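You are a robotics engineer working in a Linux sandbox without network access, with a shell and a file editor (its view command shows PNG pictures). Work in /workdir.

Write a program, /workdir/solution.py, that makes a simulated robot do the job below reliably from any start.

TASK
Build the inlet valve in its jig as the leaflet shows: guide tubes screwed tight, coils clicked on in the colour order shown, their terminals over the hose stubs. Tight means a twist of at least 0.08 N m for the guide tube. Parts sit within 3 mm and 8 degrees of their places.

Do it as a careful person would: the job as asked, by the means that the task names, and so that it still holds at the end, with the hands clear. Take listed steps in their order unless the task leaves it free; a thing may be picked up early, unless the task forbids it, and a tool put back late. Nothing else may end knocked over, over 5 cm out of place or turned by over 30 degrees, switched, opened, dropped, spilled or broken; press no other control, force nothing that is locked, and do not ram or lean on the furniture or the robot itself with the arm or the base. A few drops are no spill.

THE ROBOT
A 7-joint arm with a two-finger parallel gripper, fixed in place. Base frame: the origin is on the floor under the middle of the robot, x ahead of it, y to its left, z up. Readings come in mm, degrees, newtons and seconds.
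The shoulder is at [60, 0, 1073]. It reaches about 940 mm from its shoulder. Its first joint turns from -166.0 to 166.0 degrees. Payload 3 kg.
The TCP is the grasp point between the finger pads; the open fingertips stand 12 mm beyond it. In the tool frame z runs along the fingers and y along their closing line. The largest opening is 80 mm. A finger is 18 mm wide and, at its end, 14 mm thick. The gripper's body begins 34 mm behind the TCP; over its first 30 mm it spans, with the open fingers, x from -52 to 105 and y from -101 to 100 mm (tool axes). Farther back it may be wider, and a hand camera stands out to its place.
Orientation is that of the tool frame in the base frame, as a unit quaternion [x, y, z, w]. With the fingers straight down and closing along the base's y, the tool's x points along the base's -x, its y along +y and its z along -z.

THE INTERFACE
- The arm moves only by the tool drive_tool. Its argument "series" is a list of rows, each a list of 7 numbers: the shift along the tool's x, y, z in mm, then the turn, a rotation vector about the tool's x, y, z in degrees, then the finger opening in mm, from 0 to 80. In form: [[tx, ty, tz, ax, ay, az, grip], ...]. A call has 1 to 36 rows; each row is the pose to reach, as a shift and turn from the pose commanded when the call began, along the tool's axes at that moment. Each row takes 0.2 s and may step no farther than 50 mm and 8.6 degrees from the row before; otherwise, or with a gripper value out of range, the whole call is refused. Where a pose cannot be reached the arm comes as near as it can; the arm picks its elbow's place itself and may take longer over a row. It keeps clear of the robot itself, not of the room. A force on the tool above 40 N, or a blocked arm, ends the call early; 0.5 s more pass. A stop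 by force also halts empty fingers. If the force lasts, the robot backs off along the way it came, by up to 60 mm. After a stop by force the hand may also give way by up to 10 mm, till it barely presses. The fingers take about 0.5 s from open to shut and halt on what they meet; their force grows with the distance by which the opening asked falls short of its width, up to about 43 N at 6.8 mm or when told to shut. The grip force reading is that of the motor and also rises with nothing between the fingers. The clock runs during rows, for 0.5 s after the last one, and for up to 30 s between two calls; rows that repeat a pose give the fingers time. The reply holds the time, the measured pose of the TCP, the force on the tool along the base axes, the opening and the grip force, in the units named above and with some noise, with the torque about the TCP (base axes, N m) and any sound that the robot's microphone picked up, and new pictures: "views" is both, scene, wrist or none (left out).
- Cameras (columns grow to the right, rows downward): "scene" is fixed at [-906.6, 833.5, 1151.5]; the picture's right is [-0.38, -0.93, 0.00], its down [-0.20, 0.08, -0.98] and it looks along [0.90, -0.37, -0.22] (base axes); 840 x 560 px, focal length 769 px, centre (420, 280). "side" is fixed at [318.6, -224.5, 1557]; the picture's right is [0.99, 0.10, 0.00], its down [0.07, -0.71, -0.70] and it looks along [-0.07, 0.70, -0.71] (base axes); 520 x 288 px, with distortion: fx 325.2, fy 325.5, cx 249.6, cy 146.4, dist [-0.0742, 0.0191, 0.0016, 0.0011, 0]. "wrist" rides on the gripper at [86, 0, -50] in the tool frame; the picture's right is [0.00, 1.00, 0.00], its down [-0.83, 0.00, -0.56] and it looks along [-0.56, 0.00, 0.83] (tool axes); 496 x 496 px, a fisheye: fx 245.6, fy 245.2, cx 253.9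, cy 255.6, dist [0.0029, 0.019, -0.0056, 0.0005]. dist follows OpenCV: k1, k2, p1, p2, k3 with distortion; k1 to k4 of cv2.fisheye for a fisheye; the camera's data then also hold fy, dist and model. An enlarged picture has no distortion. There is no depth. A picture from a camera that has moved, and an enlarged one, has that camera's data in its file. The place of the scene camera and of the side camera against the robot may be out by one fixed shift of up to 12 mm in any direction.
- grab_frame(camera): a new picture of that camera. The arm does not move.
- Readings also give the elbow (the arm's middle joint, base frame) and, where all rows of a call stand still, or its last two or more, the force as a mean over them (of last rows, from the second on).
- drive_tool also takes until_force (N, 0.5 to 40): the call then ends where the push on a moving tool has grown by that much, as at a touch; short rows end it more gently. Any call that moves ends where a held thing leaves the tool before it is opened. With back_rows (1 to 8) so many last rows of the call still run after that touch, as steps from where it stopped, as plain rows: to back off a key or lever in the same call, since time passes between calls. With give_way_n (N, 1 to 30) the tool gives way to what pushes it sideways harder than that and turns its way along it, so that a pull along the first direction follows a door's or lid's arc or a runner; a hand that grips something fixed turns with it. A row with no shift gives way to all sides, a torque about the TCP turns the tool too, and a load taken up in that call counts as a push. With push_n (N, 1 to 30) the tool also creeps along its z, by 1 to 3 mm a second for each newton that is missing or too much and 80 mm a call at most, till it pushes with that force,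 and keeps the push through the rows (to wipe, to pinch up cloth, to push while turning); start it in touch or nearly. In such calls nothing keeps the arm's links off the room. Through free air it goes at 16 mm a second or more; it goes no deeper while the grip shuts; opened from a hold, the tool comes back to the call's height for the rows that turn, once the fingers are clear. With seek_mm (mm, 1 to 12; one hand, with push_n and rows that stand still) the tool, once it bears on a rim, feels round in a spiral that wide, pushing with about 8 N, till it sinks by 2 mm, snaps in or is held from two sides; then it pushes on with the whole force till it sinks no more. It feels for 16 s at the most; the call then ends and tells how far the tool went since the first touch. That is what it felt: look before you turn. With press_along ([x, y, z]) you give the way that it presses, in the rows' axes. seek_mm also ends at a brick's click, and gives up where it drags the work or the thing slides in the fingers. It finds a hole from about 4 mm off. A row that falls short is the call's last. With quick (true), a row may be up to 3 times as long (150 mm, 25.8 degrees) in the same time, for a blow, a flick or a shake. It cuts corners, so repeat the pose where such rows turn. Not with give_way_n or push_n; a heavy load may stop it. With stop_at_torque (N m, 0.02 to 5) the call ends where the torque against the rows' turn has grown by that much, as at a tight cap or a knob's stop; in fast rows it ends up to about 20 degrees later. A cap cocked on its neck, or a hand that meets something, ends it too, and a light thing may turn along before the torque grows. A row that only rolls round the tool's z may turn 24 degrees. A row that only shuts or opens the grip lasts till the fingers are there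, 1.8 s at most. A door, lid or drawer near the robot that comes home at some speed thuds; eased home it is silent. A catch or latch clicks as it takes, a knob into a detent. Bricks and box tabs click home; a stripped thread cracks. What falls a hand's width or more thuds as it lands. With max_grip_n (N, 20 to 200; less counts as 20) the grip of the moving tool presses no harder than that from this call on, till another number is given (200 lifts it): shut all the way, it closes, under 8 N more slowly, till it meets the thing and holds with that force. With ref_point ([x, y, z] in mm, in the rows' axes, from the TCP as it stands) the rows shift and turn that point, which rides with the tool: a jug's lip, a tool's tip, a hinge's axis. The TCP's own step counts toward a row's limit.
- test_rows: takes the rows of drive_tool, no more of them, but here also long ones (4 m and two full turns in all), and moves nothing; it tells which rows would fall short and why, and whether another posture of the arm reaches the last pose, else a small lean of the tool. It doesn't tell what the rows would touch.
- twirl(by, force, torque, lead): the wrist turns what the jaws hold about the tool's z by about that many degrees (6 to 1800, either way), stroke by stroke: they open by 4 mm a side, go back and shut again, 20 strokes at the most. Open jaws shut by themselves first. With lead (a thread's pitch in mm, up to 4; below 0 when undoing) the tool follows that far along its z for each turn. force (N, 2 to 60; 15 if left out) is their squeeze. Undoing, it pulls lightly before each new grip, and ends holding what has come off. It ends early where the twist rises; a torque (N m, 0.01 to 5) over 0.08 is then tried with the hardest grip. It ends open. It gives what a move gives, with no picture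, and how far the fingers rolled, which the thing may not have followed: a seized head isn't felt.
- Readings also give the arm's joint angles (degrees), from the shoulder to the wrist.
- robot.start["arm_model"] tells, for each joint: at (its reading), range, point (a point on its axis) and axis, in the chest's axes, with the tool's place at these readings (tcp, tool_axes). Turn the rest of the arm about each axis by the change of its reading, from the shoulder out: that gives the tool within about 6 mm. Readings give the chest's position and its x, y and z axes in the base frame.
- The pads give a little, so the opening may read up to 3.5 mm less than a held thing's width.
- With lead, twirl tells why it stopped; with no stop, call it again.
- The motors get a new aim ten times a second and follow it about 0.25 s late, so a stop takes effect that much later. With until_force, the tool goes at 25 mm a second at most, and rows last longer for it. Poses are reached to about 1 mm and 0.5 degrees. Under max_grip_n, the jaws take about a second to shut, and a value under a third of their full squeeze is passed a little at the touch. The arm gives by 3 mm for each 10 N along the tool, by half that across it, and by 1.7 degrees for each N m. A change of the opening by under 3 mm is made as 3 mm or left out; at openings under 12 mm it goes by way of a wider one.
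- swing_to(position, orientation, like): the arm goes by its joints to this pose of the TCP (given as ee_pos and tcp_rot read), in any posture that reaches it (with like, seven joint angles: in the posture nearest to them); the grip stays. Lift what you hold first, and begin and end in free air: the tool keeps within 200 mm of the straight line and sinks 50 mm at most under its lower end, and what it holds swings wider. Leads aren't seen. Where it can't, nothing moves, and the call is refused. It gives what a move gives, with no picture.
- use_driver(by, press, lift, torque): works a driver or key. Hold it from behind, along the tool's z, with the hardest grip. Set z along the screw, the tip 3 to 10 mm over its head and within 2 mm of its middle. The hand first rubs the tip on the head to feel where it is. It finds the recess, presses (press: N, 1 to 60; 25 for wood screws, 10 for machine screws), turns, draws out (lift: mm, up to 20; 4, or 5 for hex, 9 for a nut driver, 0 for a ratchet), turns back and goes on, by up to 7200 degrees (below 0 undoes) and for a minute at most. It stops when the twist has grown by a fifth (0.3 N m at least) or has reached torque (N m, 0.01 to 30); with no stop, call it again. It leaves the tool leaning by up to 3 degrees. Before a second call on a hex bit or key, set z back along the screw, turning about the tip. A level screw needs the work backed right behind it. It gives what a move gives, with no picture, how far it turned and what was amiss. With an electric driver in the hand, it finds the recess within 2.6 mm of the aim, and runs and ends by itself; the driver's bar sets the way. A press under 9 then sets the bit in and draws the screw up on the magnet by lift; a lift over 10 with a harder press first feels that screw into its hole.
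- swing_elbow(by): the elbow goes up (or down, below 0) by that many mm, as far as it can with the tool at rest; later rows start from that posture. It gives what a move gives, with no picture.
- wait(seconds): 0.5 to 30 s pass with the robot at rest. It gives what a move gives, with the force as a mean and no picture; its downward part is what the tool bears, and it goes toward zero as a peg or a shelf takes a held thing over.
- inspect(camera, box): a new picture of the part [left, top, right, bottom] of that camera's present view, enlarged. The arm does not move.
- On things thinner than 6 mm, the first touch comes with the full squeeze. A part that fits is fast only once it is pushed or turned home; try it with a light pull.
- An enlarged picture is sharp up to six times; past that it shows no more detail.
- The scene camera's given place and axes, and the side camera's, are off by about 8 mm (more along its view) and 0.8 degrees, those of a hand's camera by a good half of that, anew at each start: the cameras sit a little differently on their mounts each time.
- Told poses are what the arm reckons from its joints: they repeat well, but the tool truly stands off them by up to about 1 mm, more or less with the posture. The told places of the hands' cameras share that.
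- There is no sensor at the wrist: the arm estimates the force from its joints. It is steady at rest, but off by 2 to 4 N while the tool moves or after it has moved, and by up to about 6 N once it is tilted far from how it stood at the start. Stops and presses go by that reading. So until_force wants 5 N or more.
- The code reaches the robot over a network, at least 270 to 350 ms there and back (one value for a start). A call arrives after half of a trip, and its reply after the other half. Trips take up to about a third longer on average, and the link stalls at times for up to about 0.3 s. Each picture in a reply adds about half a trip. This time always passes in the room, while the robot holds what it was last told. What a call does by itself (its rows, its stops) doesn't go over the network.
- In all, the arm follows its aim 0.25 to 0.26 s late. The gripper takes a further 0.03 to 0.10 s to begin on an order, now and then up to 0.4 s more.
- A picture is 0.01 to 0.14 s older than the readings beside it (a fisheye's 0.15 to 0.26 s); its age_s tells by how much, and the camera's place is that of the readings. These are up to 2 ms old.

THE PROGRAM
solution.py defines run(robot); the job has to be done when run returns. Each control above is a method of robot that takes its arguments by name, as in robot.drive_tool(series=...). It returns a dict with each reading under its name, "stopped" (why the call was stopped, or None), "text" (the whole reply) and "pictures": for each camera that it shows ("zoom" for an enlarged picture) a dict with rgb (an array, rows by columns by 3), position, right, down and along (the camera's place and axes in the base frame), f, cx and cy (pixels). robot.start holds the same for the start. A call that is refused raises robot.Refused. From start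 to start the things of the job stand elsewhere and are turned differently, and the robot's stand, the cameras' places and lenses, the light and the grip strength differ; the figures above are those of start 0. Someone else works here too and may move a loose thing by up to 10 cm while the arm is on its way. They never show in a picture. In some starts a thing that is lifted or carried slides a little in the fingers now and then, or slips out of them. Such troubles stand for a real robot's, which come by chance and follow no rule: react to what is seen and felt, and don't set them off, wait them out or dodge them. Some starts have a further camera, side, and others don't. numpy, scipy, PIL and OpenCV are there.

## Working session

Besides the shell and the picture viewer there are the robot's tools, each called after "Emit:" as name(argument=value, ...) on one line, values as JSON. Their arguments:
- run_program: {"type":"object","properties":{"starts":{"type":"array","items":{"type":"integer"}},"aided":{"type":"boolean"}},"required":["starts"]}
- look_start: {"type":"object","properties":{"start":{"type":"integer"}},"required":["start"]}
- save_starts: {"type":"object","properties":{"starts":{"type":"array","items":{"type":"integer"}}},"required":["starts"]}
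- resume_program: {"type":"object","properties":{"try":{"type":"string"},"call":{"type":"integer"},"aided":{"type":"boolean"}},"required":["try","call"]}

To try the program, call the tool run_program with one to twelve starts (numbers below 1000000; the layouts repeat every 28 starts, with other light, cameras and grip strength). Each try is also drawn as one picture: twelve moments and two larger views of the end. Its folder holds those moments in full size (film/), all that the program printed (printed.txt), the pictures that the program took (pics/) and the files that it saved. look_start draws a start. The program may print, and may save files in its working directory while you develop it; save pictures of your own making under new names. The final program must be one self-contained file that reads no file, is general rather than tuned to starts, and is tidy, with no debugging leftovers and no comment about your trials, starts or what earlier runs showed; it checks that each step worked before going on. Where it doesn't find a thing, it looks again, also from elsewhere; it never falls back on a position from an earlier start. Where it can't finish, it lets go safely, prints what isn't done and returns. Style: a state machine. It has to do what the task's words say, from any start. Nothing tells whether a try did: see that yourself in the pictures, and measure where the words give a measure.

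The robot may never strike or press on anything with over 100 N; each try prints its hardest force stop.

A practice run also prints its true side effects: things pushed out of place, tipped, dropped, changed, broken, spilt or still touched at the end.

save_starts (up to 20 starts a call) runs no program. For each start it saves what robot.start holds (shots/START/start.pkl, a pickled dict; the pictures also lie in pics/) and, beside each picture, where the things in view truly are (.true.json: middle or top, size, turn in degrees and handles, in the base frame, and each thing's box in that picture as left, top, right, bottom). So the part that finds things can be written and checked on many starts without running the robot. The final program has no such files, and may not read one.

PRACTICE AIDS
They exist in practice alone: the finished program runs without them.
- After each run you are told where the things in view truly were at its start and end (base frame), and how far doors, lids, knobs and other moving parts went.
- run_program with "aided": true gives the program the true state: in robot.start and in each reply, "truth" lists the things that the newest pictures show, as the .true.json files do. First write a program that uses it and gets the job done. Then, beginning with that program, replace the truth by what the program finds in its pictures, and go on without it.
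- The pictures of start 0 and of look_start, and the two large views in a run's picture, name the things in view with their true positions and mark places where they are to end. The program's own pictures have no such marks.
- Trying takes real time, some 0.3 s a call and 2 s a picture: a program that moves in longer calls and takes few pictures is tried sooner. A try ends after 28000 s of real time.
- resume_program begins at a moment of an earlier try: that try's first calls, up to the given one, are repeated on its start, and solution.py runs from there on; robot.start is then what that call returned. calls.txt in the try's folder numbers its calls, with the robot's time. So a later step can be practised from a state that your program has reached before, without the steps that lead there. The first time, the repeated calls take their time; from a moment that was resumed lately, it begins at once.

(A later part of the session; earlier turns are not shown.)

```bash
cd /workdir && cat src/c_* src/l_*
```

```text
# ---------------------------------------------------------------------------------------------------------------------
# Pictures and model fitting
# ---------------------------------------------------------------------------------------------------------------------

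EDGE_CONTRAST = 0.012
RESPONSE_BORDER = 100
CHANCE = 0.2


def sample(image, pixels):
    """Bilinear lookup; pixel coordinates have their origin at the picture's corner."""
    pixels = (pixels - 0.5).astype(np.float32)
    return cv2.remap(image, pixels[..., 0], pixels[..., 1], cv2.INTER_LINEAR, borderMode=cv2.BORDER_REPLICATE)


def tints(rgb):
    """For each colour, from 0 to 1, how clearly each pixel has it."""
    red, green, blue = np.moveaxis(np.log(cv2.GaussianBlur(rgb.astype(np.float32), (0, 0), 1.0) + 20), -1, 0)
    excess = {"red": red - np.maximum(green, blue) - 0.2, "green": green - np.maximum(red, blue) - 0.12,
              "blue": blue - np.maximum(red, green) - 0.27, "yellow": np.minimum(red, green) - blue - 0.42}
    return {colour: np.clip(more / 0.1, 0, 1) for colour, more in excess.items()}


class View:
    """One picture with its camera."""

    def __init__(self, picture, correction=np.eye(4)):
        self.rgb = np.asarray(picture["rgb"], np.uint8)
        self.told = pose(np.array([picture["right"], picture["down"], picture["along"]]).T, picture["position"])
        self.frame = self.told @ correction
        self.focal = np.array([picture["f"], picture.get("fy", picture["f"])], float)
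        self.centre = np.array([picture["cx"], picture["cy"]], float)
        self.model, self.dist = picture.get("model"), picture.get("dist")
        self.size = np.array(self.rgb.shape[1::-1])
        self.blockers = []
        self._responses = {}

    @property
    def eye(self):
        return self.frame[:3, 3]

    @cached_property
    def tones(self):
        """The picture with its dark end stretched, so that edges count alike in light and shade."""
        return np.log(cv2.GaussianBlur(self.rgb.astype(np.float32), (0, 0), 1.0) + 10.0)

    @cached_property
    def tints(self):
        return tints(self.rgb)

    def responses(self, shrink, spread):
        """For each of eight edge directions, how near each pixel of the shrunk picture is to such an edge."""
        if (shrink, spread) not in self._responses:
            dx, dy = (cv2.Sobel(self.tones, -1, *order, scale=1 / 8) for order in ((1, 0), (0, 1)))
            xx, yy, xy = (cv2.blur((a * b).mean(2), (3, 3)) for a, b in ((dx, dx), (dy, dy), (dx, dy)))
            power, direction = np.hypot(xx - yy, 2 * xy), np.arctan2(2 * xy, xx - yy) * 4 / np.pi
            crest = power > 0.8 * cv2.blur(power, (7, 7))
            strength = crest * power / (power + (1.5 * EDGE_CONTRAST) ** 2)
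            disc = cv2.getStructuringElement(cv2.MORPH_ELLIPSE, (2 * spread + 1,) * 2)
            layers = []
            for k in range(8):
                layer = strength * np.clip(1.6 - np.abs(wrap(direction - k, 8)), 0, 1).astype(np.float32)
                layer = cv2.GaussianBlur(cv2.dilate(layer, disc), (0, 0), 0.7 * spread)
                layers.append(np.pad(layer[shrink // 2::shrink, shrink // 2::shrink], RESPONSE_BORDER,
                                     constant_values=0.15))
            self._responses[shrink, spread] = (255 * np.array(layers)).astype(np.uint8)
        return self._responses[shrink, spread]

    def project(self, points):
        return self.lens((np.asarray(points, float) - self.eye) @ self.frame[:3, :3])

    def lens(self, local):
        depth = np.maximum(local[..., 2:], 1e-3)
        if self.model == "fisheye":
            radius = np.maximum(np.linalg.norm(local[..., :2], axis=-1, keepdims=True), 1e-9)
            off_axis = np.minimum(np.arctan2(radius, local[..., 2:]), 1.5)
            flat = local[..., :2] / radius * off_axis * np.polyval([*self.dist[::-1], 1], off_axis ** 2)
        else:
            flat = local[..., :2] / depth
            if self.model:
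                square = np.minimum((flat ** 2).sum(-1, keepdims=True), 2.0)
                flat = flat * (1 + self.dist[0] * square + self.dist[1] * square ** 2)
        return flat * self.focal + self.centre

    def rays(self, pixels):
        flat = (np.asarray(pixels, float) - self.centre) / self.focal
        return np.concatenate([flat, np.ones(flat.shape[:-1] + (1,))], -1) @ self.frame[:3, :3].T

    def inside(self, pixels, margin=0):
        return ((pixels > margin) & (pixels < self.size - margin)).all(-1)

    def scale(self, point):
        """Pixels per mm at a point."""
        return self.focal[0] / max((point - self.eye) @ self.frame[:3, 2], 1.0)

    def blocked(self, points):
        hidden = np.zeros(len(points), bool)
        for shape, frame in self.blockers:
            back = inverse(frame)
            hidden |= shape.hides(carry(back, self.eye), carry(back, points))
        return hidden


def visible_edges(shape, frame, view):
    points, tangents, weights = shape.outline(carry(inverse(frame), view.eye))
    world = carry(frame, points)
    keep = view.inside(view.project(world), 4)
    keep[keep] = ~view.blocked(world[keep])
    return points[keep], tangents[keep], weights[keep]


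@dataclass
class Matches:
    """Model edge points of one view, paired with the picture edges nearest to them."""
    world: np.ndarray
    pull: np.ndarray
    miss: np.ndarray
    trust: np.ndarray
    weights: np.ndarray


def match_edges(edges, frame, view, reach):
    """Searches up to reach mm across each model edge; miss is in mm, pull is its gradient by the point's place."""
    points, tangents, weights = edges
    world = carry(frame, points)
    scale = view.scale(frame[:3, 3])
    pixels = view.project(world)
    along = unit(view.project(world + 0.1 * tangents @ frame[:3, :3].T) - pixels)
    across = along[:, ::-1] * [-1, 1]
    count = int(np.ceil(reach * scale)) + 2
    steps = np.arange(-count, count + 1)
    line = pixels[:, None] + steps[None, :, None] * across[:, None]
    before, on, after = (sample(view.tones, line + k * 2.0 * along[:, None]) for k in (-1, 0, 1))
    slope = np.linalg.norm(np.gradient(before + on + after, axis=1), axis=2) / 3 / 3 ** 0.5
    sideways = np.linalg.norm(after - before, axis=2) / 4 / 3 ** 0.5
    peak = (slope[:, 1:-1] >= slope[:, :-2]) & (slope[:, 1:-1] > slope[:, 2:])
    clean = np.maximum(slope - 1.5 * sideways, 0)[:, 1:-1] * peak
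    strength = clean ** 2 / (clean ** 2 + EDGE_CONTRAST ** 2)
    best = (strength * clean ** 0.25 * np.exp(-1.5 * (steps[1:-1] / count) ** 2)).argmax(1)
    row = np.arange(len(best))
    low, top, high = (slope[row, best + k] for k in range(3))
    offset = steps[best + 1] + np.clip((low - high) / (2 * np.minimum(low - 2 * top + high, -1e-9)), -1, 1)
    local = (world - view.eye) @ view.frame[:3, :3]
    pull = np.c_[across, -(across * local[:, :2]).sum(1) / local[:, 2]] * view.focal[0] / local[:, 2:] / scale
    return Matches(world, pull @ view.frame[:3, :3].T, offset / scale, strength[row, best], weights)


def robust_weights(matches, reach):
    return matches.weights * matches.trust / (1 + (matches.miss / (0.3 * reach)) ** 2) ** 2


def pose_jacobian(matches, pivot):
    return np.c_[matches.pull, np.radians(np.cross(matches.world - pivot, matches.pull))]


def nudged(frame, step, pivot):
    rotation = turn(step[3:])
    return pose(rotation @ frame[:3, :3], rotation @ (frame[:3, 3] - pivot) + pivot + step[:3])


FREE = np.eye(6)
LEVEL = FREE[:, [0, 1, 2, 5]]
SLIDING = FREE[:, [0, 1, 5]]


def fit(shape, frame, views, reaches=(2.5, 1.5, 0.8, 0.5), freedom=FREE):
    """Moves a pose, within the given freedom, till the shape's edges lie on those of the pictures."""
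    for reach in reaches:
        edges = [(visible_edges(shape, frame, view), view) for view in views]
        for _ in range(3):
            pivot = carry(frame, shape.middle)
            normal, push = 0.05 * np.diag([1, 1, 1, 0.1, 0.1, 0.1]), np.zeros(6)
            for shown, view in edges:
                if len(shown[0]):
                    span = max(reach, 2.5 / view.scale(pivot))
                    matches = match_edges(shown, frame, view, span)
                    jacobian, weights = pose_jacobian(matches, pivot), robust_weights(matches, span)
                    normal += jacobian.T @ (jacobian * weights[:, None])
                    push += jacobian.T @ (weights * matches.miss)
            step = freedom @ np.linalg.solve(freedom.T @ normal @ freedom, freedom.T @ push)
            frame = nudged(frame, step, pivot)
    return frame


def confirmed(shape, frame, views, slack=0.3):
    """The length of the shape's edges that the pictures confirm, and the length that should show."""
    found = total = 0.0
    for view in views:
        edges = visible_edges(shape, frame, view)
        if len(edges[0]):
            near = max(slack, 1.0 / view.scale(frame[:3, 3]))
            matches = match_edges(edges, frame, view, near)
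            found += (matches.weights * matches.trust * np.exp(-0.5 * (matches.miss / near) ** 2)).sum()
            total += matches.weights.sum()
    return found, total


def support(shape, frame, views, slack=0.3):
    """The share of the shape's edges that the pictures confirm."""
    found, total = confirmed(shape, frame, views, slack)
    return found / max(total, 2.5 * shape.radius * len(views))


def evidence(shape, frame, views, slack=0.3):
    """The confirmed edge length beyond chance: of two poses, the one that explains more has more."""
    found, total = confirmed(shape, frame, views, slack)
    return found - CHANCE * total


def scan(shape, rotations, middles, offsets, views, tolerance):
    """Scores each rotation, with the shape's middle at its given place plus each offset, against the pictures."""
    scores = np.zeros((len(rotations), len(offsets)), np.float32)
    centre = middles.mean(0)
    for view in views:
        spread = max(1, round(tolerance * view.scale(centre)))
        shrink = max(1, round(spread / 2))
        maps = view.responses(shrink, spread)
        height, width = maps.shape[1:]
        directions = (unit(view.eye - centre) @ rotations @ VIEW_DIRECTIONS.T).argmax(1)
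        points, tangents = np.stack([shape.template(k) for k in directions], 1)
        world = (points - shape.middle) @ rotations.transpose(0, 2, 1) + middles[:, None]
        pixels = view.project(world)
        along = view.project(world + 0.1 * tangents @ rotations.transpose(0, 2, 1)) - pixels
        layer = np.round(np.arctan2(-along[..., 0], along[..., 1]) * 8 / np.pi).astype(int) % 8
        slides = np.round((view.project(centre + offsets) - view.project(centre)) / shrink).astype(int)
        slides = np.clip(slides, -RESPONSE_BORDER // 2, RESPONSE_BORDER // 2)
        cells = np.clip((pixels / shrink).astype(int) + RESPONSE_BORDER, RESPONSE_BORDER // 2,
                        np.array([width, height]) - 1 - RESPONSE_BORDER // 2)
        starts = ((layer * height + cells[..., 1]) * width + cells[..., 0]).astype(np.int32)
        steps, back = np.unique((slides[:, 1] * width + slides[:, 0]).astype(np.int32), return_inverse=True)
        chunk = max(1, 30000 // len(steps))
        for k in range(0, len(rotations), chunk):
            sums = maps.ravel().take(starts[k:k + chunk, :, None] + steps).sum(1, dtype=np.uint16)
            scores[k:k + chunk] += sums[:, back]
    return scores / (255 * TEMPLATE_POINTS * len(views))


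def best_poses(shape, rotations, middles, offsets, scores, count):
    """The highest scoring poses of a scan that differ clearly from each other."""
    poses = []
    scores = scores.copy()
    for _ in range(count):
        r, o = np.unravel_index(scores.argmax(), scores.shape)
        if scores[r, o] > 0:
            poses.append(pose(rotations[r], middles[r] + offsets[o] - rotations[r] @ shape.middle))
        alike = np.einsum("nij,ij->n", rotations, rotations[r]) > 2.8
        scores[np.ix_(alike, np.linalg.norm(offsets - offsets[o], axis=1) < 4.5)] = 0
    return poses


def calibrate(shape, frame, views, correction, reaches):
    """Finds the hand camera's mounting error and the pose of a level shape seen from several sides."""
    for reach in reaches:
        edges = [visible_edges(shape, frame, view) for view in views]
        for _ in range(3):
            pivot = carry(frame, shape.middle)
            normal, push = 0.02 * np.eye(10), np.zeros(10)
            for shown, view in zip(edges, views):
                matches = match_edges(shown, frame, view, reach)
                own = np.kron(np.eye(2), view.frame[:3, :3])
                jacobian = np.c_[pose_jacobian(matches, pivot) @ LEVEL, -pose_jacobian(matches, view.eye) @ own]
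                weights = robust_weights(matches, reach)
                normal += jacobian.T @ (jacobian * weights[:, None])
                push += jacobian.T @ (weights * matches.miss)
            step = np.linalg.solve(normal, push)
            frame = nudged(frame, LEVEL @ step[:4], pivot)
            correction = correction @ pose(turn(step[7:]), step[4:7])
            for view in views:
                view.frame = view.told @ correction
    return frame, correction


# ---------------------------------------------------------------------------------------------------------------------
# Looking about
# ---------------------------------------------------------------------------------------------------------------------

CALIBRATION_SIGHTS = ((0, 55, 260), (0, 34, 200), (0, 2, 220), (-80, 34, 210), (80, 34, 210), (170, 30, 220))
ROLLS = (70, -70, 40, -40)


class Eyes:
    """Takes the hand camera to places and looks."""

    def __init__(self, hand, room, planner):
        self.hand, self.room, self.planner = hand, room, planner

    def look(self, point, radius, without=None):
        """A picture of a place, knowing what may hide things in it."""
        view = self.hand.look(point, radius)
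        view.blockers += [(part.kind.shape, part.frame) for part in self.room.parts
                          if part is not without and view.inside(view.project(part.middle), -150)]
        view.blockers += [(BODY, self.room.body), (SLAB, self.room.board), (LEAFLET, self.room.leaflet)]
        return view

    def look_twice(self, point, radius, without=None):
        """Pictures of a place with the hand rolled about its axis, if there is room for that, and as it stands."""
        hand, start, views = self.hand, self.hand.aim, []
        low, high, now = hand.kinematics.low[6], hand.kinematics.high[6], hand.posture[6]
        for roll in sorted(ROLLS, key=lambda roll: abs(now + roll - (low + high) / 2) - 3 * abs(roll)):
            way = np.array([start @ spin(roll * share) for share in np.linspace(0.1, 1, 10)])
            if low + 15 < now + roll < high - 15 and self.planner.margins(way, hand.opening).min() > 2:
                hand.glide(way[-1])
                views.append(self.look(point, radius, without))
                hand.glide(start)
                break
        return views + [self.look(point, radius, without)]

    def go_to_sight(self, point, distance, yaw, pitch):
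        """Points the camera at a place from about the given side; tells whether it got there."""
        out = heading(self.room.board[:3, 1])
        changes = grid([0, 20, -20, 40, -40], [0, 10, -10])
        tools = np.array([self.hand.aimed(point, distance, out + yaw + a, pitch + b) for a, b in changes])
        postures, costs = self.planner.reach(tools)
        costs += np.abs(changes).sum(1) / 10 + tightness(self.planner.margins(tools, OPEN) - 8)
        for k in np.argsort(costs)[:min(3, np.isfinite(costs).sum())]:
            with suppress(NoWay):
                self.planner.travel(tools[k], postures[k])
                return True
        return False

    def views(self, point, radius, distance, count, without=None, shun=(), side=np.zeros(3)):
        """Pictures of a place from directions well apart, away from those of the shunned views and toward a side."""
        tools, postures, costs, sights = self.planner.viewpoints(point, distance, without)
        views = []
        while len(views) < count:
            total = costs + np.abs(postures - self.hand.posture).max(1) / 200 - 5 * sights @ side
            for others, apart, weight in ((views, 38, 0.25), (shun, 30, 0.1)):
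                for view in others:
                    between = np.degrees(np.arccos(np.clip(sights @ unit(view.eye - point), -1, 1)))
                    total += weight * np.maximum(apart - between, 0)
            k = total.argmin()
            if np.isinf(total[k]):
                break
            costs[k] = np.inf
            with suppress(NoWay):
                self.planner.travel(tools[k], postures[k])
                views.append(self.look(point, radius, without))
        return views

    def find_body(self, yaw, pitch):
        """Finds the board's edges and the valve body from above; tells whether the body showed."""
        room = self.room
        if not self.go_to_sight(room.board[:3, 3], 400, yaw, pitch):
            return False
        board = settle_board(room.board, self.hand.look(room.board[:3, 3], 520))
        board, score = locate_body(board, [self.hand.look(carry(board, BODY.middle), 130)], 14)
        if score > 0.4:
            room.board = board
            room.move_body(board)
        return score > 0.4

    def find_leaflet(self, yaw):
        """Finds the leaflet's pose; tells whether it showed."""
        board = self.room.board
        if not self.go_to_sight(carry(board, [0, 260, 130]), 430, yaw, 52):
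            return False
        view = self.hand.look(carry(board, [0, 250, 110]), 420)
        leaflet = fit(LEAFLET, search_leaflet(board, [view]), [view], (14, 10, 6, 4, 2))
        seen = support(LEAFLET, leaflet, [view], 1.5) > 0.55
        if seen:
            self.room.leaflet = leaflet
        return seen

    def read_leaflet(self, yaw):
        """The coils' colours in the leaflet's order, or None."""
        panel = carry(self.room.leaflet, PANEL)
        if not self.go_to_sight(panel, 330, yaw, 50):
            return None
        return read_colours(self.room.leaflet, self.hand.look(panel, 70))

    def calibrate(self):
        """Finds how the hand camera sits, from sights of the valve body; tells whether they agree."""
        hand, room = self.hand, self.room
        views, frames = [], []
        for yaw, pitch, distance in CALIBRATION_SIGHTS:
            if self.go_to_sight(carry(room.body, BODY.middle), distance, yaw, pitch):
                view = hand.look(carry(room.body, BODY.middle), 115)
                frame, score = locate_body(room.body, [view], 24 if yaw else 14)
                if score > 0.4:
                    views.append(view)
                    frames.append(frame)
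        if len(views) < 4:
            return False
        rows = np.concatenate([np.c_[np.eye(3), -view.frame[:3, :3]] for view in views])
        solution = np.linalg.lstsq(rows, np.concatenate([frame[:3, 3] for frame in frames]), rcond=None)[0]
        correction = hand.correction @ shift(*solution[3:])
        for view in views:
            view.frame = view.told @ correction
        body = pose(frames[1][:3, :3], solution[:3])
        body, hand.correction = calibrate(BODY, body, views, correction, (3, 2, 1.2, 0.8, 0.5))
        room.board = room.body = body
        return min(support(BODY, body, [view]) for view in views) > 0.35

    def centre_camera(self):
        """Refines the calibration for close work: as the hand rolls about its axis, the body must seem to stay put."""
        hand, room, planner = self.hand, self.room, self.planner
        for height in (90, 120, 150, 180):
            tools = np.array([room.body @ spin(yaw) @ pose(DOWN, Z * height) for yaw in range(0, 360, 15)])
            if planner.margins(tools, hand.opening).min() > 2:
                break
        postures, costs = planner.reach(tools)
        k = (costs + np.abs(postures[:, 6] - (hand.kinematics.low[6] + hand.kinematics.high[6]) / 2) / 10).argmin()
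        planner.travel(tools[k], postures[k])
        rows, places = [], []
        for roll in (-135, -45, 45, 135):
            hand.glide(tools[k] @ spin(roll))
            body = fit(BODY, room.body, [self.look(carry(room.body, Z * SEAT_RIM), 80)], (2, 1.2, 0.7, 0.5), LEVEL)
            rows.append(np.c_[np.eye(2), -hand.tool[:2, :2]])
            places.append(body[:2, 3])
        off = np.linalg.lstsq(np.concatenate(rows), np.concatenate(places), rcond=None)[0][2:]
        hand.correction = inverse(MOUNT) @ shift(*off) @ hand.camera
```

```bash
cd /workdir && cat src/k_*; head -12 src/m_*
```

```text
# ---------------------------------------------------------------------------------------------------------------------
# Recognising parts
# ---------------------------------------------------------------------------------------------------------------------

CUBE_TURNS = [shift(z=15.5) @ pose(rotation) @ shift(z=-15.5) for rotation in Rotation.create_group("O").as_matrix()]
PATCH = 60.0


def resting_poses(kind, room, point, offsets, step):
    """Rotations and middles of the ways to rest near a point or lean on the board's rim, and where each can be."""
    beyond = room.beyond_rim(point + offsets)
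    ways = [(0, rest, beyond < 0) for _, rest in kind.rests]
    ways += [(BOARD_THICKNESS, rest, beyond > 1) for _, rest in kind.rests]
    ways += [(BOARD_THICKNESS, kind.resting(turn(Y * tilt)), np.abs(beyond - 6) < 16) for tilt in kind.leans]
    poses = []
    for depth, rest, possible in ways:
        middle = [*point[:2], room.board[2, 3] - depth + carry(rest, kind.shape.middle)[2]]
        yaws = [0] if not kind.period and abs(rest[2, 2]) > 0.99 else range(0, 360, step)
        poses += [(turn(Z * yaw) @ rest[:3, :3], middle, possible) for yaw in yaws if possible.any()]
    return map(np.array, zip(*poses))


def lodged_poses(kind, room, point, offsets):
    """Rotations and middles of the ways to be lodged on the fixtures near a point, and where each can be."""
    poses = []
    for height in np.arange(6, 72, 4):
        middle = np.r_[point[:2], room.board[2, 3] + height]
        free, away = (nearest(solids, middle + offsets) for solids in (room.cores() + room.others(), room.fixtures()))
        possible = (free > 3.5) & (away < 0.9 * kind.shape.radius)
        poses += [(rotation, middle, possible) for rotation in kind.orientations if possible.any()]
    return map(np.array, zip(*poses))


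class Recogniser:
    """Finds the pose of one part in pictures of it."""

    def __init__(self, part, views, room):
        self.part, self.kind, self.shape, self.views, self.room = part, part.kind, part.kind.shape, views, room

    def plausibility(self, frame):
        """1, or less where the part would float or sink."""
        return 1 / (1 + (max(self.room.footing(self.kind, frame, self.part) - 2, 0) / 4) ** 2)

    def merit(self, frame, slack=0.3):
        return max(evidence(self.shape, frame, self.views, slack), 1) * self.plausibility(frame)

    def credit(self, frame):
        """The support for a pose, lessened if it is implausible or would hide edges of the valve that do show."""
        valve = [(BODY, self.room.body)] + [(part.kind.shape, part.frame) for part in self.room.parts if part.fitted]
        hidden = 0.0
        for view in self.views if nearest(self.room.cores(), frame[:3, 3]) < 70 else ():
            hidden += sum(evidence(*thing, [view]) for thing in valve)
            view.blockers.append((self.shape, frame))
            hidden -= sum(evidence(*thing, [view]) for thing in valve)
            view.blockers.pop()
        own = 1 - np.clip(hidden / max(evidence(self.shape, frame, self.views), 1), 0, 1)
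        return support(self.shape, frame, self.views) * self.plausibility(frame) * own

    def best_fit(self, frames, reaches=(2.2, 1.2, 0.7)):
        return max((fit(self.shape, frame, self.views, reaches) for frame in frames), key=self.merit)

    def resting(self, point, span):
        steps = np.arange(-span, span + 0.1, 1.5)
        offsets = grid(steps, steps, [0])
        rotations, middles, possible = resting_poses(self.kind, self.room, point, offsets, 10)
        scores = scan(self.shape, rotations, middles, offsets, self.views, 1.0) * possible
        return best_poses(self.shape, rotations, middles, offsets, scores, 4)

    def leaning(self, point):
        rotations, steps = self.kind.orientations, np.arange(-7.5, 7.6, 2.5)
        middles, offsets = np.tile(point, (len(rotations), 1)), grid(steps, steps, steps)
        scores = scan(self.shape, rotations, middles, offsets, self.views, 1.5)
        return best_poses(self.shape, rotations, middles, offsets, scores, 5)

    def polished(self, frame):
        """The best of the poses close to a fitted one."""
        tilts, steps = np.arange(-12, 13, 3), np.arange(-5, 5.1)
        rotations, offsets = frame[:3, :3] @ turn(grid(tilts, tilts, [0])), grid(steps, steps, steps)
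        middle = carry(frame, self.shape.middle)
        scores = scan(self.shape, rotations, np.tile(middle, (len(rotations), 1)), offsets, self.views, 0.7)
        nearby = [pose(rotations[k], middle + offsets[scores[k].argmax()] - rotations[k] @ self.shape.middle)
                  for k in np.argsort(-scores.max(1))[:4]]
        return self.best_fit([frame] + nearby, (1.2, 0.7, 0.5))

    def settled(self, frame):
        """A pose that is nearly one of the part's rests, made exactly so."""
        frame = self.kind.twins(frame)[0]
        _, rest, off = self.kind.nearest_rest(frame)
        middle = carry(frame, self.shape.middle)
        if off > 6 or abs(middle[2] - self.room.floor(middle) - carry(rest, self.shape.middle)[2]) > 2.5:
            return frame
        level = nudged(frame, np.r_[0, 0, 0, rotvec(aligning(frame[:3, :3] @ rest[2, :3], Z))], middle)
        level = fit(self.shape, level, self.views, (0.8, 0.5), LEVEL)
        if self.merit(level) < 0.7 * self.merit(frame):
            return frame
        return moved(level, Z * (self.room.floor(middle) + rest[2, 3] - level[2, 3]))

    def locate(self, span):
        """The part's pose within span mm of where it is thought to be, and its support."""
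        frame = self.best_fit(self.resting(self.part.middle, span) + [self.part.frame])
        score = support(self.shape, frame, self.views)
        if score < 0.6 or self.kind.flips(self.kind.twins(frame)[0]) % 1:
            centre = carry(frame, self.shape.middle) if score > 0.4 else self.part.middle
            frame = self.best_fit([frame] + self.leaning(centre))
        if self.kind is COILS:
            turns = sorted((frame @ about for about in CUBE_TURNS), key=lambda turned: -self.merit(turned, 0.6))
            frame = self.best_fit([frame] + turns[:4])
        frame = self.settled(self.polished(frame))
        return frame, self.credit(frame)

    def seated(self, target):
        """The part's pose at or near its place, however it is turned there, and its support."""
        turns = [target @ spin(yaw) for yaw in range(0, self.kind.period, 5)]
        turns.sort(key=lambda turned: -self.merit(turned, 0.6))
        frame = self.best_fit([self.polished(start) for start in [target] + turns[:1]], (0.7, 0.5))
        return frame, self.credit(frame)


def refit(kind, frame, views):
    """A part's pose fitted anew from close by, at the same tilt; a round part keeps its turn about its axis."""
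    shape, steps = kind.shape, np.arange(-6, 6.1, 0.75)
    rotations = turn(np.arange(-12, 13, 3)[:, None] * Z) @ frame[:3, :3]
    middles, offsets = np.tile(carry(frame, shape.middle), (len(rotations), 1)), grid(steps, steps, [0])
    starts = [frame] + best_poses(shape, rotations, middles, offsets,
                                  scan(shape, rotations, middles, offsets, views, 0.7), 1)
    fits = [fit(shape, start, views, (2, 1.2, 0.7, 0.5), LEVEL if len(views) > 1 else SLIDING) for start in starts]
    best = max(fits, key=lambda fitted: evidence(shape, fitted, views))
    return best if kind.period else pose(aligning(frame[:3, 2], best[:3, 2]) @ frame[:3, :3], best[:3, 3])


def refit_in_hand(shape, frame, tool, views):
    """The pose of a held part that may have slid along the fingers and turned between their pads."""
    pivot, across, along = carry(tool, Z * (FINGER_TIP + PAD_TOP) / 2), tool[:3, 1], tool[:3, 2]
    turned = np.array([nudged(frame, np.r_[0, 0, 0, across * by], pivot) for by in range(-60, 61, 3)])
    rotations, middles = turned[:, :3, :3], turned[:, :3, :3] @ shape.middle + turned[:, :3, 3]
    offsets = np.arange(-10, 16, 0.7)[:, None] * along
    starts = [frame] + best_poses(shape, rotations, middles, offsets,
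                                  scan(shape, rotations, middles, offsets, views, 0.6), 3)
    levers = [np.radians(np.cross(across, carry(start, shape.middle) - pivot)) for start in starts]
    fits = [fit(shape, start, views, (1.2, 0.7, 0.5), np.c_[np.r_[along, 0, 0, 0], np.r_[lever, across]])
            for start, lever in zip(starts, levers)]
    return max(fits, key=lambda fitted: evidence(shape, fitted, views) * (1.2 if fitted is fits[0] else 1))


def colour_of(part, views):
    """The colour that shows most on a part."""
    shape = part.kind.shape
    points = carry(part.frame, shape.middle + 0.8 * (shape.points[::5] - shape.middle))[None]
    return max(views[0].tints, key=lambda colour: sum(sample(view.tints[colour], view.project(points)).mean()
                                                      for view in views))


def clearest_views(views, spot, count):
    """The views that show a whole patch best."""
    points = spot + grid([-PATCH / 2, 0, PATCH / 2], [-PATCH / 2, 0, PATCH / 2], [3, 22])
    rated = [(3 * view.blocked(points).mean() - view.scale(spot) + angle(view.eye - spot, Z) / 100, view)
             for view in views if view.inside(view.project(points)).mean() > 0.9]
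    return [view for _, view in sorted(rated, key=lambda entry: entry[0])[:count]]


class Search:
    """Suggests where parts are, from pictures of square patches of the workplace."""

    CELL, RIM = 2.5, 3
    RING = np.abs(np.linalg.norm(grid(range(-RIM, RIM + 1), range(-RIM, RIM + 1)), axis=1) - RIM).reshape(7, 7) < 0.6

    def __init__(self, views, room, spots, lodged):
        """With lodged, it looks on the fixtures instead of on the board and the table."""
        self.room, self.lodged = room, lodged
        self.patches = [(spot, clear) for spot in spots if len(clear := clearest_views(views, spot, 4)) > 1
                        and not (lodged and nearest(room.fixtures(), spot) > 0.75 * PATCH)]
        steps = np.arange(-PATCH / 2 - (self.RIM - 0.5) * self.CELL, PATCH / 2 + self.RIM * self.CELL, self.CELL)
        self.side = len(steps)
        self.offsets = grid(steps, steps, [0]) @ room.board[:3, :3].T

    def cells(self, spot):
        """The places of a patch's cells on the floor, and which of them to search: not its rim nor known things."""
        places = spot + self.offsets
        places[:, 2] = self.room.floor(places)
        free = nearest(self.room.others() if self.lodged else self.room.things(), places + 7 * Z) > 3.5
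        return places, free & np.pad(np.ones((self.side - 2 * self.RIM,) * 2, bool), self.RIM).ravel()

    def by_colour(self, kind, colour):
        """Poses at the places where the pictures agree on a colour, the likeliest first."""
        found, heights = [], (12, 27, 42, 57) if self.lodged else (10, 20, 30)
        for spot, views in self.patches:
            places, searched = self.cells(spot)
            share = 0
            for height in heights:
                pixels = [view.project(places + Z * height).reshape(self.side, -1, 2) for view in views]
                agreed = np.mean([sample(view.tints[colour], at) for view, at in zip(views, pixels)], 0) ** 3
                share = share + cv2.GaussianBlur(agreed, (0, 0), 8 / self.CELL).ravel() * searched
            found.append((share.max(), places[share.argmax()], views))
        for share, place, views in sorted(found, key=lambda entry: -entry[0]):
            if share > 0.03:
                recogniser = Recogniser(Part(kind, shift(*place)), views, self.room)
                lodged = [frame for height in heights if self.lodged for frame in recogniser.leaning(place + Z * height)]
                yield recogniser.best_fit(recogniser.resting(place, 24) + lodged)

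    def by_outline(self, kind):
        """Poses at which the part's outline fits the pictures clearly better than beside them, the likeliest first."""
        found = []
        for spot, views in self.patches:
            rotations, middles, possible = (lodged_poses(kind, self.room, spot, self.offsets) if self.lodged else
                                            resting_poses(kind, self.room, spot, self.offsets, 12))
            scores = scan(kind.shape, rotations, middles, self.offsets, views, 1.6).reshape(-1, self.side, self.side)
            scores -= (0.4 * ndimage.maximum_filter(scores, footprint=self.RING[None])
                       + 0.3 * ndimage.correlate(scores, self.RING[None] / self.RING.sum()))
            scores = scores.reshape(len(rotations), -1) * possible * self.cells(spot)[1]
            for _ in range(12 if self.lodged else 3):
                r, o = np.unravel_index(scores.argmax(), scores.shape)
                frame = pose(rotations[r], middles[r] + self.offsets[o] - rotations[r] @ kind.shape.middle)
                found.append((scores[r, o], frame, views))
                alike = np.abs(rotations[:, 2, 2] - rotations[r, 2, 2]) < 0.5
                alike &= np.abs(middles[:, 2] - middles[r, 2]) < 10
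                scores[np.ix_(alike, np.linalg.norm(self.offsets - self.offsets[o], axis=1) < 10)] = 0
        rated = []
        for score, frame, views in sorted(found, key=lambda entry: -entry[0])[:32]:
            recogniser = Recogniser(Part(kind, frame), views, self.room)
            frame = recogniser.best_fit([frame], (3, 2, 1.2))
            rated.append((score + 0.8 * recogniser.credit(frame), frame))
        return [frame for _, frame in sorted(rated, key=lambda entry: -entry[0])]

    def suggestions(self, kind, colour):
        """Poses that a part may have, the likeliest first."""
        return self.by_colour(kind, colour) if colour else self.by_outline(kind)


SPOTS = grid(np.arange(-540, 541, PATCH), np.arange(-160, 321, PATCH), [0])
WIDE_TILES = grid(np.arange(-344, 345, 172), [-92, 102], [0])
FIXTURE_TILES = grid([-80, 0, 80], [-5], [0]), grid([-270, -190], [0], [0])
CLOSE_TILES = grid(np.arange(-480, 481, 120), [-130, -10, 110, 230], [0])


class Finder:
    """Finds parts on the board and the table."""

    def __init__(self, eyes, room):
        self.eyes, self.room = eyes, room
```

Emit:
run_program(starts=[88,97,99,100,107,110], aided=true)

```text
start 88: the program ran to its end; ended at 1852 s after 898 calls; force stops 0; side effects: none; picture: runs/029_start88/film.png
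truly, at the start (base frame, mm): diaphragm middle [224.0, 476.0, 750.0], turned -41.0 degrees; plunger middle [199.0, 516.0, 745.0], turned -38.0 degrees; diaphragm middle [69.0, 692.0, 764.0], turned 65.0 degrees; plunger middle [55.0, 808.0, 768.0], turned -15.0 degrees; diaphragm middle [120.0, 681.0, 764.0], turned -67.0 degrees; plunger middle [348.0, 727.0, 768.0], turned -55.0 degrees; inlet strainer middle [362.0, 662.0, 767.0], turned 46.0 degrees; guide tube middle [401.0, 616.0, 767.0], turned 52.0 degrees; red coil middle [308.0, 507.0, 769.0], turned -140.0 degrees; guide tube middle [431.0, 505.0, 767.0], turned -68.0 degrees; blue coil middle [449.0, 324.0, 769.0], turned 45.0 degrees; guide tube middle [592.0, 483.0, 767.0], turned 123.0 degrees; green coil middle [179.0, 568.0, 769.0], turned 20.0 degrees; inlet valve body middle [312.0, 595.0, 778.0], turned -45.0 degrees
truly, at the end (base frame, mm): diaphragm middle [372.0, 548.0, 786.0], turned 67.0 degrees; diaphragm middle [337.0, 584.0, 786.0], turned 31.0 degrees; plunger middle [372.0, 548.0, 802.0], turned -66.0 degrees; diaphragm middle [301.0, 619.0, 786.0], turned -74.0 degrees; inlet strainer middle [266.0, 654.0, 801.0], turned -44.0 degrees; guide tube middle [301.0, 619.0, 808.0], turned 178.0 degrees; red coil middle [296.0, 613.0, 816.0], turned -45.0 degrees; guide tube middle [336.0, 583.0, 808.0], turned -176.0 degrees; blue coil middle [331.0, 578.0, 816.0], turned -45.0 degrees; guide tube middle [372.0, 548.0, 808.0], turned 1.0 degrees; green coil middle [367.0, 543.0, 816.0], turned -45.0 degrees; inlet valve body middle [313.0, 595.0, 778.0], turned -45.0 degrees; inlet valve board middle [318.0, 601.0, 751.0], turned -45.0 degrees; inlet valve leaflet middle [512.0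, 809.0, 873.0], turned -55.0 degrees
truly, parts that move: orange gun brake knob turns from 0 (shut) to 180 (open) degrees: 0 at the start, 0 to 0 on the way, 0 at the end
real 1077 cpu 154 MB 457 pics 203 feels 2 not done 0 [] 0 [] 0

start 97: the program ran to its end; ended at 1758 s after 839 calls; force stops 0; side effects: none; picture: runs/029_start97/film.png
truly, at the start (base frame, mm): diaphragm middle [197.0, 444.0, 750.0], turned 66.0 degrees; plunger middle [88.0, 564.0, 754.0], turned -136.0 degrees; diaphragm middle [445.0, 531.0, 764.0], turned 116.0 degrees; plunger middle [47.0, 695.0, 768.0], turned 62.0 degrees; diaphragm middle [248.0, 499.0, 764.0], turned -150.0 degrees; plunger middle [70.0, 708.0, 768.0], turned -70.0 degrees; inlet strainer middle [187.0, 706.0, 767.0], turned -178.0 degrees; guide tube middle [295.0, 696.0, 767.0], turned 23.0 degrees; red coil middle [407.0, 293.0, 769.0], turned -39.0 degrees; guide tube middle [319.0, 391.0, 767.0], turned -40.0 degrees; blue coil middle [597.0, 252.0, 756.0], turned 33.0 degrees; guide tube middle [393.0, 622.0, 767.0], turned -38.0 degrees; green coil middle [498.0, 422.0, 769.0], turned -42.0 degrees; inlet valve body middle [312.0, 524.0, 778.0], turned -45.0 degrees; inlet valve board middle [318.0, 530.0, 751.0], turned -45.0 degrees
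truly, at the end (base frame, mm): diaphragm middle [371.0, 478.0, 786.0], turned 60.0 degrees; plunger middle [370.0, 478.0, 802.0], turned 140.0 degrees; diaphragm middle [335.0, 513.0, 786.0], turned 121.0 degrees; plunger middle [335.0, 513.0, 802.0], turned 53.0 degrees; diaphragm middle [300.0, 548.0, 786.0], turned -132.0 degrees; plunger middle [300.0, 549.0, 802.0], turned -84.0 degrees; inlet strainer middle [264.0, 584.0, 801.0], turned 135.0 degrees; guide tube middle [370.0, 478.0, 808.0], turned -170.0 degrees; red coil middle [294.0, 543.0, 816.0], turned -45.0 degrees; guide tube middle [335.0, 513.0, 808.0], turned 4.0 degrees; blue coil middle [330.0, 508.0, 816.0], turned -45.0 degrees; guide tube middle [300.0, 548.0, 808.0], turned -168.0 degrees; green coil middle [365.0, 472.0, 816.0], turned -45.0 degrees; inlet valve body middle [311.0, 524.0, 778.0], turned -45.0 degrees; inlet valve board middle [318.0, 531.0, 751.0], turned -45.0 degrees; inlet valve leaflet middle [558.0, 706.0, 873.0], turned -48.0 degrees
truly, parts that move: orange gun brake knob turns from 0 (shut) to 180 (open) degrees: 0 at the start, 0 to 0 on the way, 0 at the end; orange gun hub turns from 0 (shut) to 360 (open) degrees: -0 at the start, -0 to -0 on the way, -0 at the end
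real 1088 cpu 151 MB 474 pics 191 feels 2 not done 0 [] 0 ['slid'] 1

start 99: the program ran to its end; ended at 1803 s after 834 calls; force stops 0; side effects: none; picture: runs/029_start99/film.png
truly, at the start (base frame, mm): diaphragm middle [591.0, 133.0, 764.0], turned -16.0 degrees; plunger middle [449.0, 545.0, 768.0], turned 37.0 degrees; diaphragm middle [382.0, 379.0, 764.0], turned 154.0 degrees; plunger middle [376.0, 549.0, 768.0], turned -173.0 degrees; diaphragm middle [590.0, 394.0, 764.0], turned 152.0 degrees; plunger middle [593.0, 433.0, 768.0], turned -130.0 degrees; inlet strainer middle [393.0, 513.0, 767.0], turned 95.0 degrees; guide tube middle [671.0, -72.0, 753.0], turned 111.0 degrees; red coil middle [531.0, 19.0, 769.0], turned -79.0 degrees; guide tube middle [520.0, -80.0, 767.0], turned 10.0 degrees; blue coil middle [411.0, -57.0, 769.0], turned -113.0 degrees; guide tube middle [608.0, 278.0, 767.0], turned -49.0 degrees; green coil middle [327.0, 261.0, 756.0], turned -69.0 degrees; inlet valve body middle [491.0, 250.0, 778.0], turned -90.0 degrees; inlet valve board middle [500.0, 250.0, 751.0], turned -90.0 degrees
truly, at the end (base frame, mm): diaphragm middle [500.0, 275.0, 786.0], turned 19.0 degrees; plunger middle [500.0, 225.0, 802.0], turned 22.0 degrees; diaphragm middle [500.0, 175.0, 786.0], turned 149.0 degrees; plunger middle [500.0, 175.0, 802.0], turned 165.0 degrees; diaphragm middle [500.0, 225.0, 786.0], turned 169.0 degrees; plunger middle [500.0, 275.0, 802.0], turned -106.0 degrees; inlet strainer middle [500.0, 325.0, 801.0], turned 90.0 degrees; guide tube middle [500.0, 225.0, 808.0], turned -34.0 degrees; red coil middle [492.0, 275.0, 816.0], turned -90.0 degrees; guide tube middle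 [500.0, 275.0, 808.0], turned -75.0 degrees; blue coil middle [492.0, 225.0, 816.0], turned -90.0 degrees; guide tube middle [500.0, 175.0, 808.0], turned 155.0 degrees; green coil middle [492.0, 175.0, 816.0], turned -90.0 degrees; inlet valve body middle [491.0, 250.0, 778.0], turned -90.0 degrees; inlet valve board middle [500.0, 250.0, 751.0], turned -90.0 degrees; inlet valve leaflet middle [788.0, 339.0, 873.0], turned -94.0 degrees
truly, parts that move: orange gun brake knob turns from 0 (shut) to 180 (open) degrees: 0 at the start, 0 to 0 on the way, 0 at the end; orange gun hub turns from 0 (shut) to 360 (open) degrees: -0 at the start, -0 to -0 on the way, -0 at the end
real 1121 cpu 154 MB 469 pics 189 feels 1 not done 0 [] 0 [] 0

start 100: the program ran to its end; ended at 2348 s after 1176 calls; force stops 0; side effects: none; picture: runs/029_start100/film.png
truly, at the start (base frame, mm): diaphragm middle [352.0, 378.0, 750.0], turned -97.0 degrees; plunger middle [378.0, 501.0, 768.0], turned 139.0 degrees; diaphragm middle [425.0, 352.0, 764.0], turned -48.0 degrees; plunger middle [469.0, 485.0, 768.0], turned 93.0 degrees; diaphragm middle [567.0, 384.0, 764.0], turned 126.0 degrees; plunger middle [470.0, 392.0, 768.0], turned -90.0 degrees; inlet strainer middle [481.0, 333.0, 767.0], turned 113.0 degrees; guide tube middle [537.0, -111.0, 767.0], turned -28.0 degrees; red coil middle [381.0, 183.0, 769.0], turned -14.0 degrees; guide tube middle [587.0, 276.0, 767.0], turned -118.0 degrees; blue coil middle [458.0, -203.0, 756.0], turned -6.0 degrees; guide tube middle [557.0, 97.0, 767.0], turned -127.0 degrees; green coil middle [600.0, -97.0, 769.0], turned 68.0 degrees; inlet valve body middle [491.0, 200.0, 778.0], turned -90.0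 degrees; inlet valve board middle [500.0, 200.0, 751.0], turned -90.0 degrees; inlet valve leaflet middle [767.0, 197.0, 873.0], turned -91.0 degrees
truly, at the end (base frame, mm): diaphragm middle [500.0, 225.0, 786.0], turned -117.0 degrees; diaphragm middle [501.0, 175.0, 786.0], turned -97.0 degrees; diaphragm middle [500.0, 125.0, 786.0], turned 65.0 degrees; inlet strainer middle [500.0, 275.0, 801.0], turned -88.0 degrees; guide tube middle [501.0, 124.0, 808.0], turned 145.0 degrees; red coil middle [493.0, 224.0, 816.0], turned -90.0 degrees; guide tube middle [500.0, 224.0, 808.0], turned 128.0 degrees; blue coil middle [493.0, 174.0, 816.0], turned -90.0 degrees; guide tube middle [500.0, 174.0, 808.0], turned 140.0 degrees; green coil middle [493.0, 124.0, 816.0], turned -90.0 degrees; inlet valve body middle [492.0, 199.0, 778.0], turned -90.0 degrees; inlet valve board middle [500.0, 200.0, 751.0], turned -90.0 degrees; inlet valve leaflet middle [767.0, 197.0, 873.0], turned -91.0 degrees
truly, parts that move: orange gun brake knob turns from 0 (shut) to 180 (open) degrees: 0 at the start, 0 to 0 on the way, 0 at the end; orange gun hub turns from 0 (shut) to 360 (open) degrees: -0 at the start, -0 to -0 on the way, -0 at the end
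real 1360 cpu 210 MB 467 pics 257 feels 1 not done 0 [] 0 ['slid'] 3

start 107: the program ran to its end; ended at 1880 s after 866 calls; force stops 0; side effects: none; picture: runs/029_start107/film.png
truly, at the start (base frame, mm): diaphragm middle [511.0, 603.0, 764.0], turned 151.0 degrees; plunger middle [405.0, 654.0, 768.0], turned 84.0 degrees; diaphragm middle [303.0, 472.0, 750.0], turned 124.0 degrees; plunger middle [488.0, 556.0, 768.0], turned -90.0 degrees; diaphragm middle [544.0, 428.0, 764.0], turned 134.0 degrees; plunger middle [510.0, 405.0, 768.0], turned -2.0 degrees; inlet strainer middle [472.0, 481.0, 767.0], turned -138.0 degrees; guide tube middle [558.0, 342.0, 767.0], turned 24.0 degrees; red coil middle [355.0, 339.0, 769.0], turned 155.0 degrees; guide tube middle [519.0, 287.0, 767.0], turned 92.0 degrees; blue coil middle [537.0, -42.0, 756.0], turned 38.0 degrees; guide tube middle [405.0, 216.0, 767.0], turned 16.0 degrees; green coil middle [539.0, 235.0, 769.0], turned 89.0 degrees; inlet valve body middle [441.0, 350.0, 778.0], turned -90.0 degrees; inlet valve board middle [450.0, 350.0, 751.0], turned -90.0 degrees; inlet valve leaflet middle [750.0, 364.0, 873.0], turned -103.0 degrees
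truly, at the end (base frame, mm): diaphragm middle [450.0, 276.0, 786.0], turned 152.0 degrees; plunger middle [450.0, 276.0, 802.0], turned 60.0 degrees; diaphragm middle [450.0, 325.0, 786.0], turned 97.0 degrees; plunger middle [450.0, 325.0, 802.0], turned -142.0 degrees; diaphragm middle [450.0, 376.0, 786.0], turned 120.0 degrees; inlet strainer middle [450.0, 425.0, 801.0], turned -90.0 degrees; guide tube middle [450.0, 375.0, 808.0], turned 139.0 degrees; red coil middle [442.0, 376.0, 816.0], turned -90.0 degrees; guide tube middle [450.0, 275.0, 808.0], turned 118.0 degrees; blue coil middle [442.0, 326.0, 816.0], turned -90.0 degrees; guide tube middle [450.0, 325.0, 808.0], turned 125.0 degrees; green coil middle [442.0, 275.0, 816.0], turned -90.0 degrees; inlet valve body middle [441.0, 350.0, 778.0], turned -90.0 degrees; inlet valve board middle [450.0, 350.0, 751.0], turned -90.0 degrees; inlet valve leaflet middle [750.0, 364.0, 873.0], turned -103.0 degrees
truly, parts that move: orange gun brake knob turns from 0 (shut) to 180 (open) degrees: 0 at the start, 0 to 0 on the way, 0 at the end; orange gun hub turns from 0 (shut) to 360 (open) degrees: -0 at the start, -0 to -0 on the way, -0 at the end
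real 1153 cpu 156 MB 442 pics 197 feels 1 not done 0 [] 0 ['slid'] 1

start 110: the program ran to its end; ended at 2470 s after 1274 calls; force stops 0; side effects: none; picture: runs/029_start110/film.png
truly, at the start (base frame, mm): diaphragm middle [152.0, 415.0, 750.0], turned 136.0 degrees; plunger middle [251.0, 598.0, 768.0], turned -170.0 degrees; diaphragm middle [111.0, 835.0, 754.0], turned -69.0 degrees; plunger middle [164.0, 475.0, 768.0], turned -153.0 degrees; diaphragm middle [67.0, 542.0, 764.0], turned -163.0 degrees; plunger middle [276.0, 585.0, 768.0], turned 155.0 degrees; inlet strainer middle [258.0, 357.0, 767.0], turned -32.0 degrees; guide tube middle [404.0, 504.0, 767.0], turned 78.0 degrees; red coil middle [521.0, 295.0, 769.0], turned 19.0 degrees; guide tube middle [544.0, 218.0, 753.0], turned -30.0 degrees; blue coil middle [379.0, 177.0, 755.0], turned -5.0 degrees; guide tube middle [640.0, 320.0, 753.0], turned -98.0 degrees; green coil middle [592.0, 433.0, 756.0], turned 89.0 degrees; inlet valve body middle [276.0, 489.0, 778.0], turned -45.0 degrees; inlet valve board middle [283.0, 495.0, 751.0], turned -45.0 degrees
truly, at the end (base frame, mm): diaphragm middle [264.0, 514.0, 793.0], turned 108.0 degrees; diaphragm middle [300.0, 480.0, 791.0], turned 149.0 degrees; inlet strainer middle [229.0, 549.0, 809.0], turned -41.0 degrees; guide tube middle [265.0, 515.0, 814.0], turned 49.0 degrees; red coil middle [501.0, 382.0, 769.0], turned -100.0 degrees; guide tube middle [301.0, 480.0, 813.0], turned -19.0 degrees; blue coil middle [379.0, 177.0, 755.0], turned -5.0 degrees; guide tube middle [338.0, 446.0, 811.0], turned -17.0 degrees; green coil middle [592.0, 433.0, 756.0], turned 89.0 degrees; inlet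 valve body middle [275.0, 490.0, 784.0], turned -43.0 degrees; inlet valve board middle [283.0, 495.0, 751.0], turned -45.0 degrees; inlet valve leaflet middle [451.0, 742.0, 873.0], turned -44.0 degrees
truly, parts that move: orange gun brake knob turns from 0 (shut) to 180 (open) degrees: 0 at the start, 0 to 0 on the way, 0 at the end; orange gun hub turns from 0 (shut) to 360 (open) degrees: -0 at the start, -0 to -0 on the way, -0 at the end; orange gun tape guide turns from 0 (shut) to 38 (open) degrees: -0.2 at the start, -0.2 to -0.2 on the way, -0.2 at the end; first clear tape length turns from 0 (shut) to 140 (open) degrees: -0 at the start, -0 to -0 on the way, -0 at the end; clear tape end turns from 0 (shut) to 140 (open) degrees: 0 at the start, 0 to 0 on the way, 0 at the end
real 1314 cpu 186 MB 549 pics 355 feels 3 not done 3 ['Not done: red coil on seat 1'] 0 ["GRASP: the strainer isn't where it was", 'slid', 'slid', 'slid', 'slid', "INSERT: the red coil on seat 1 doesn't go in"] 16
```

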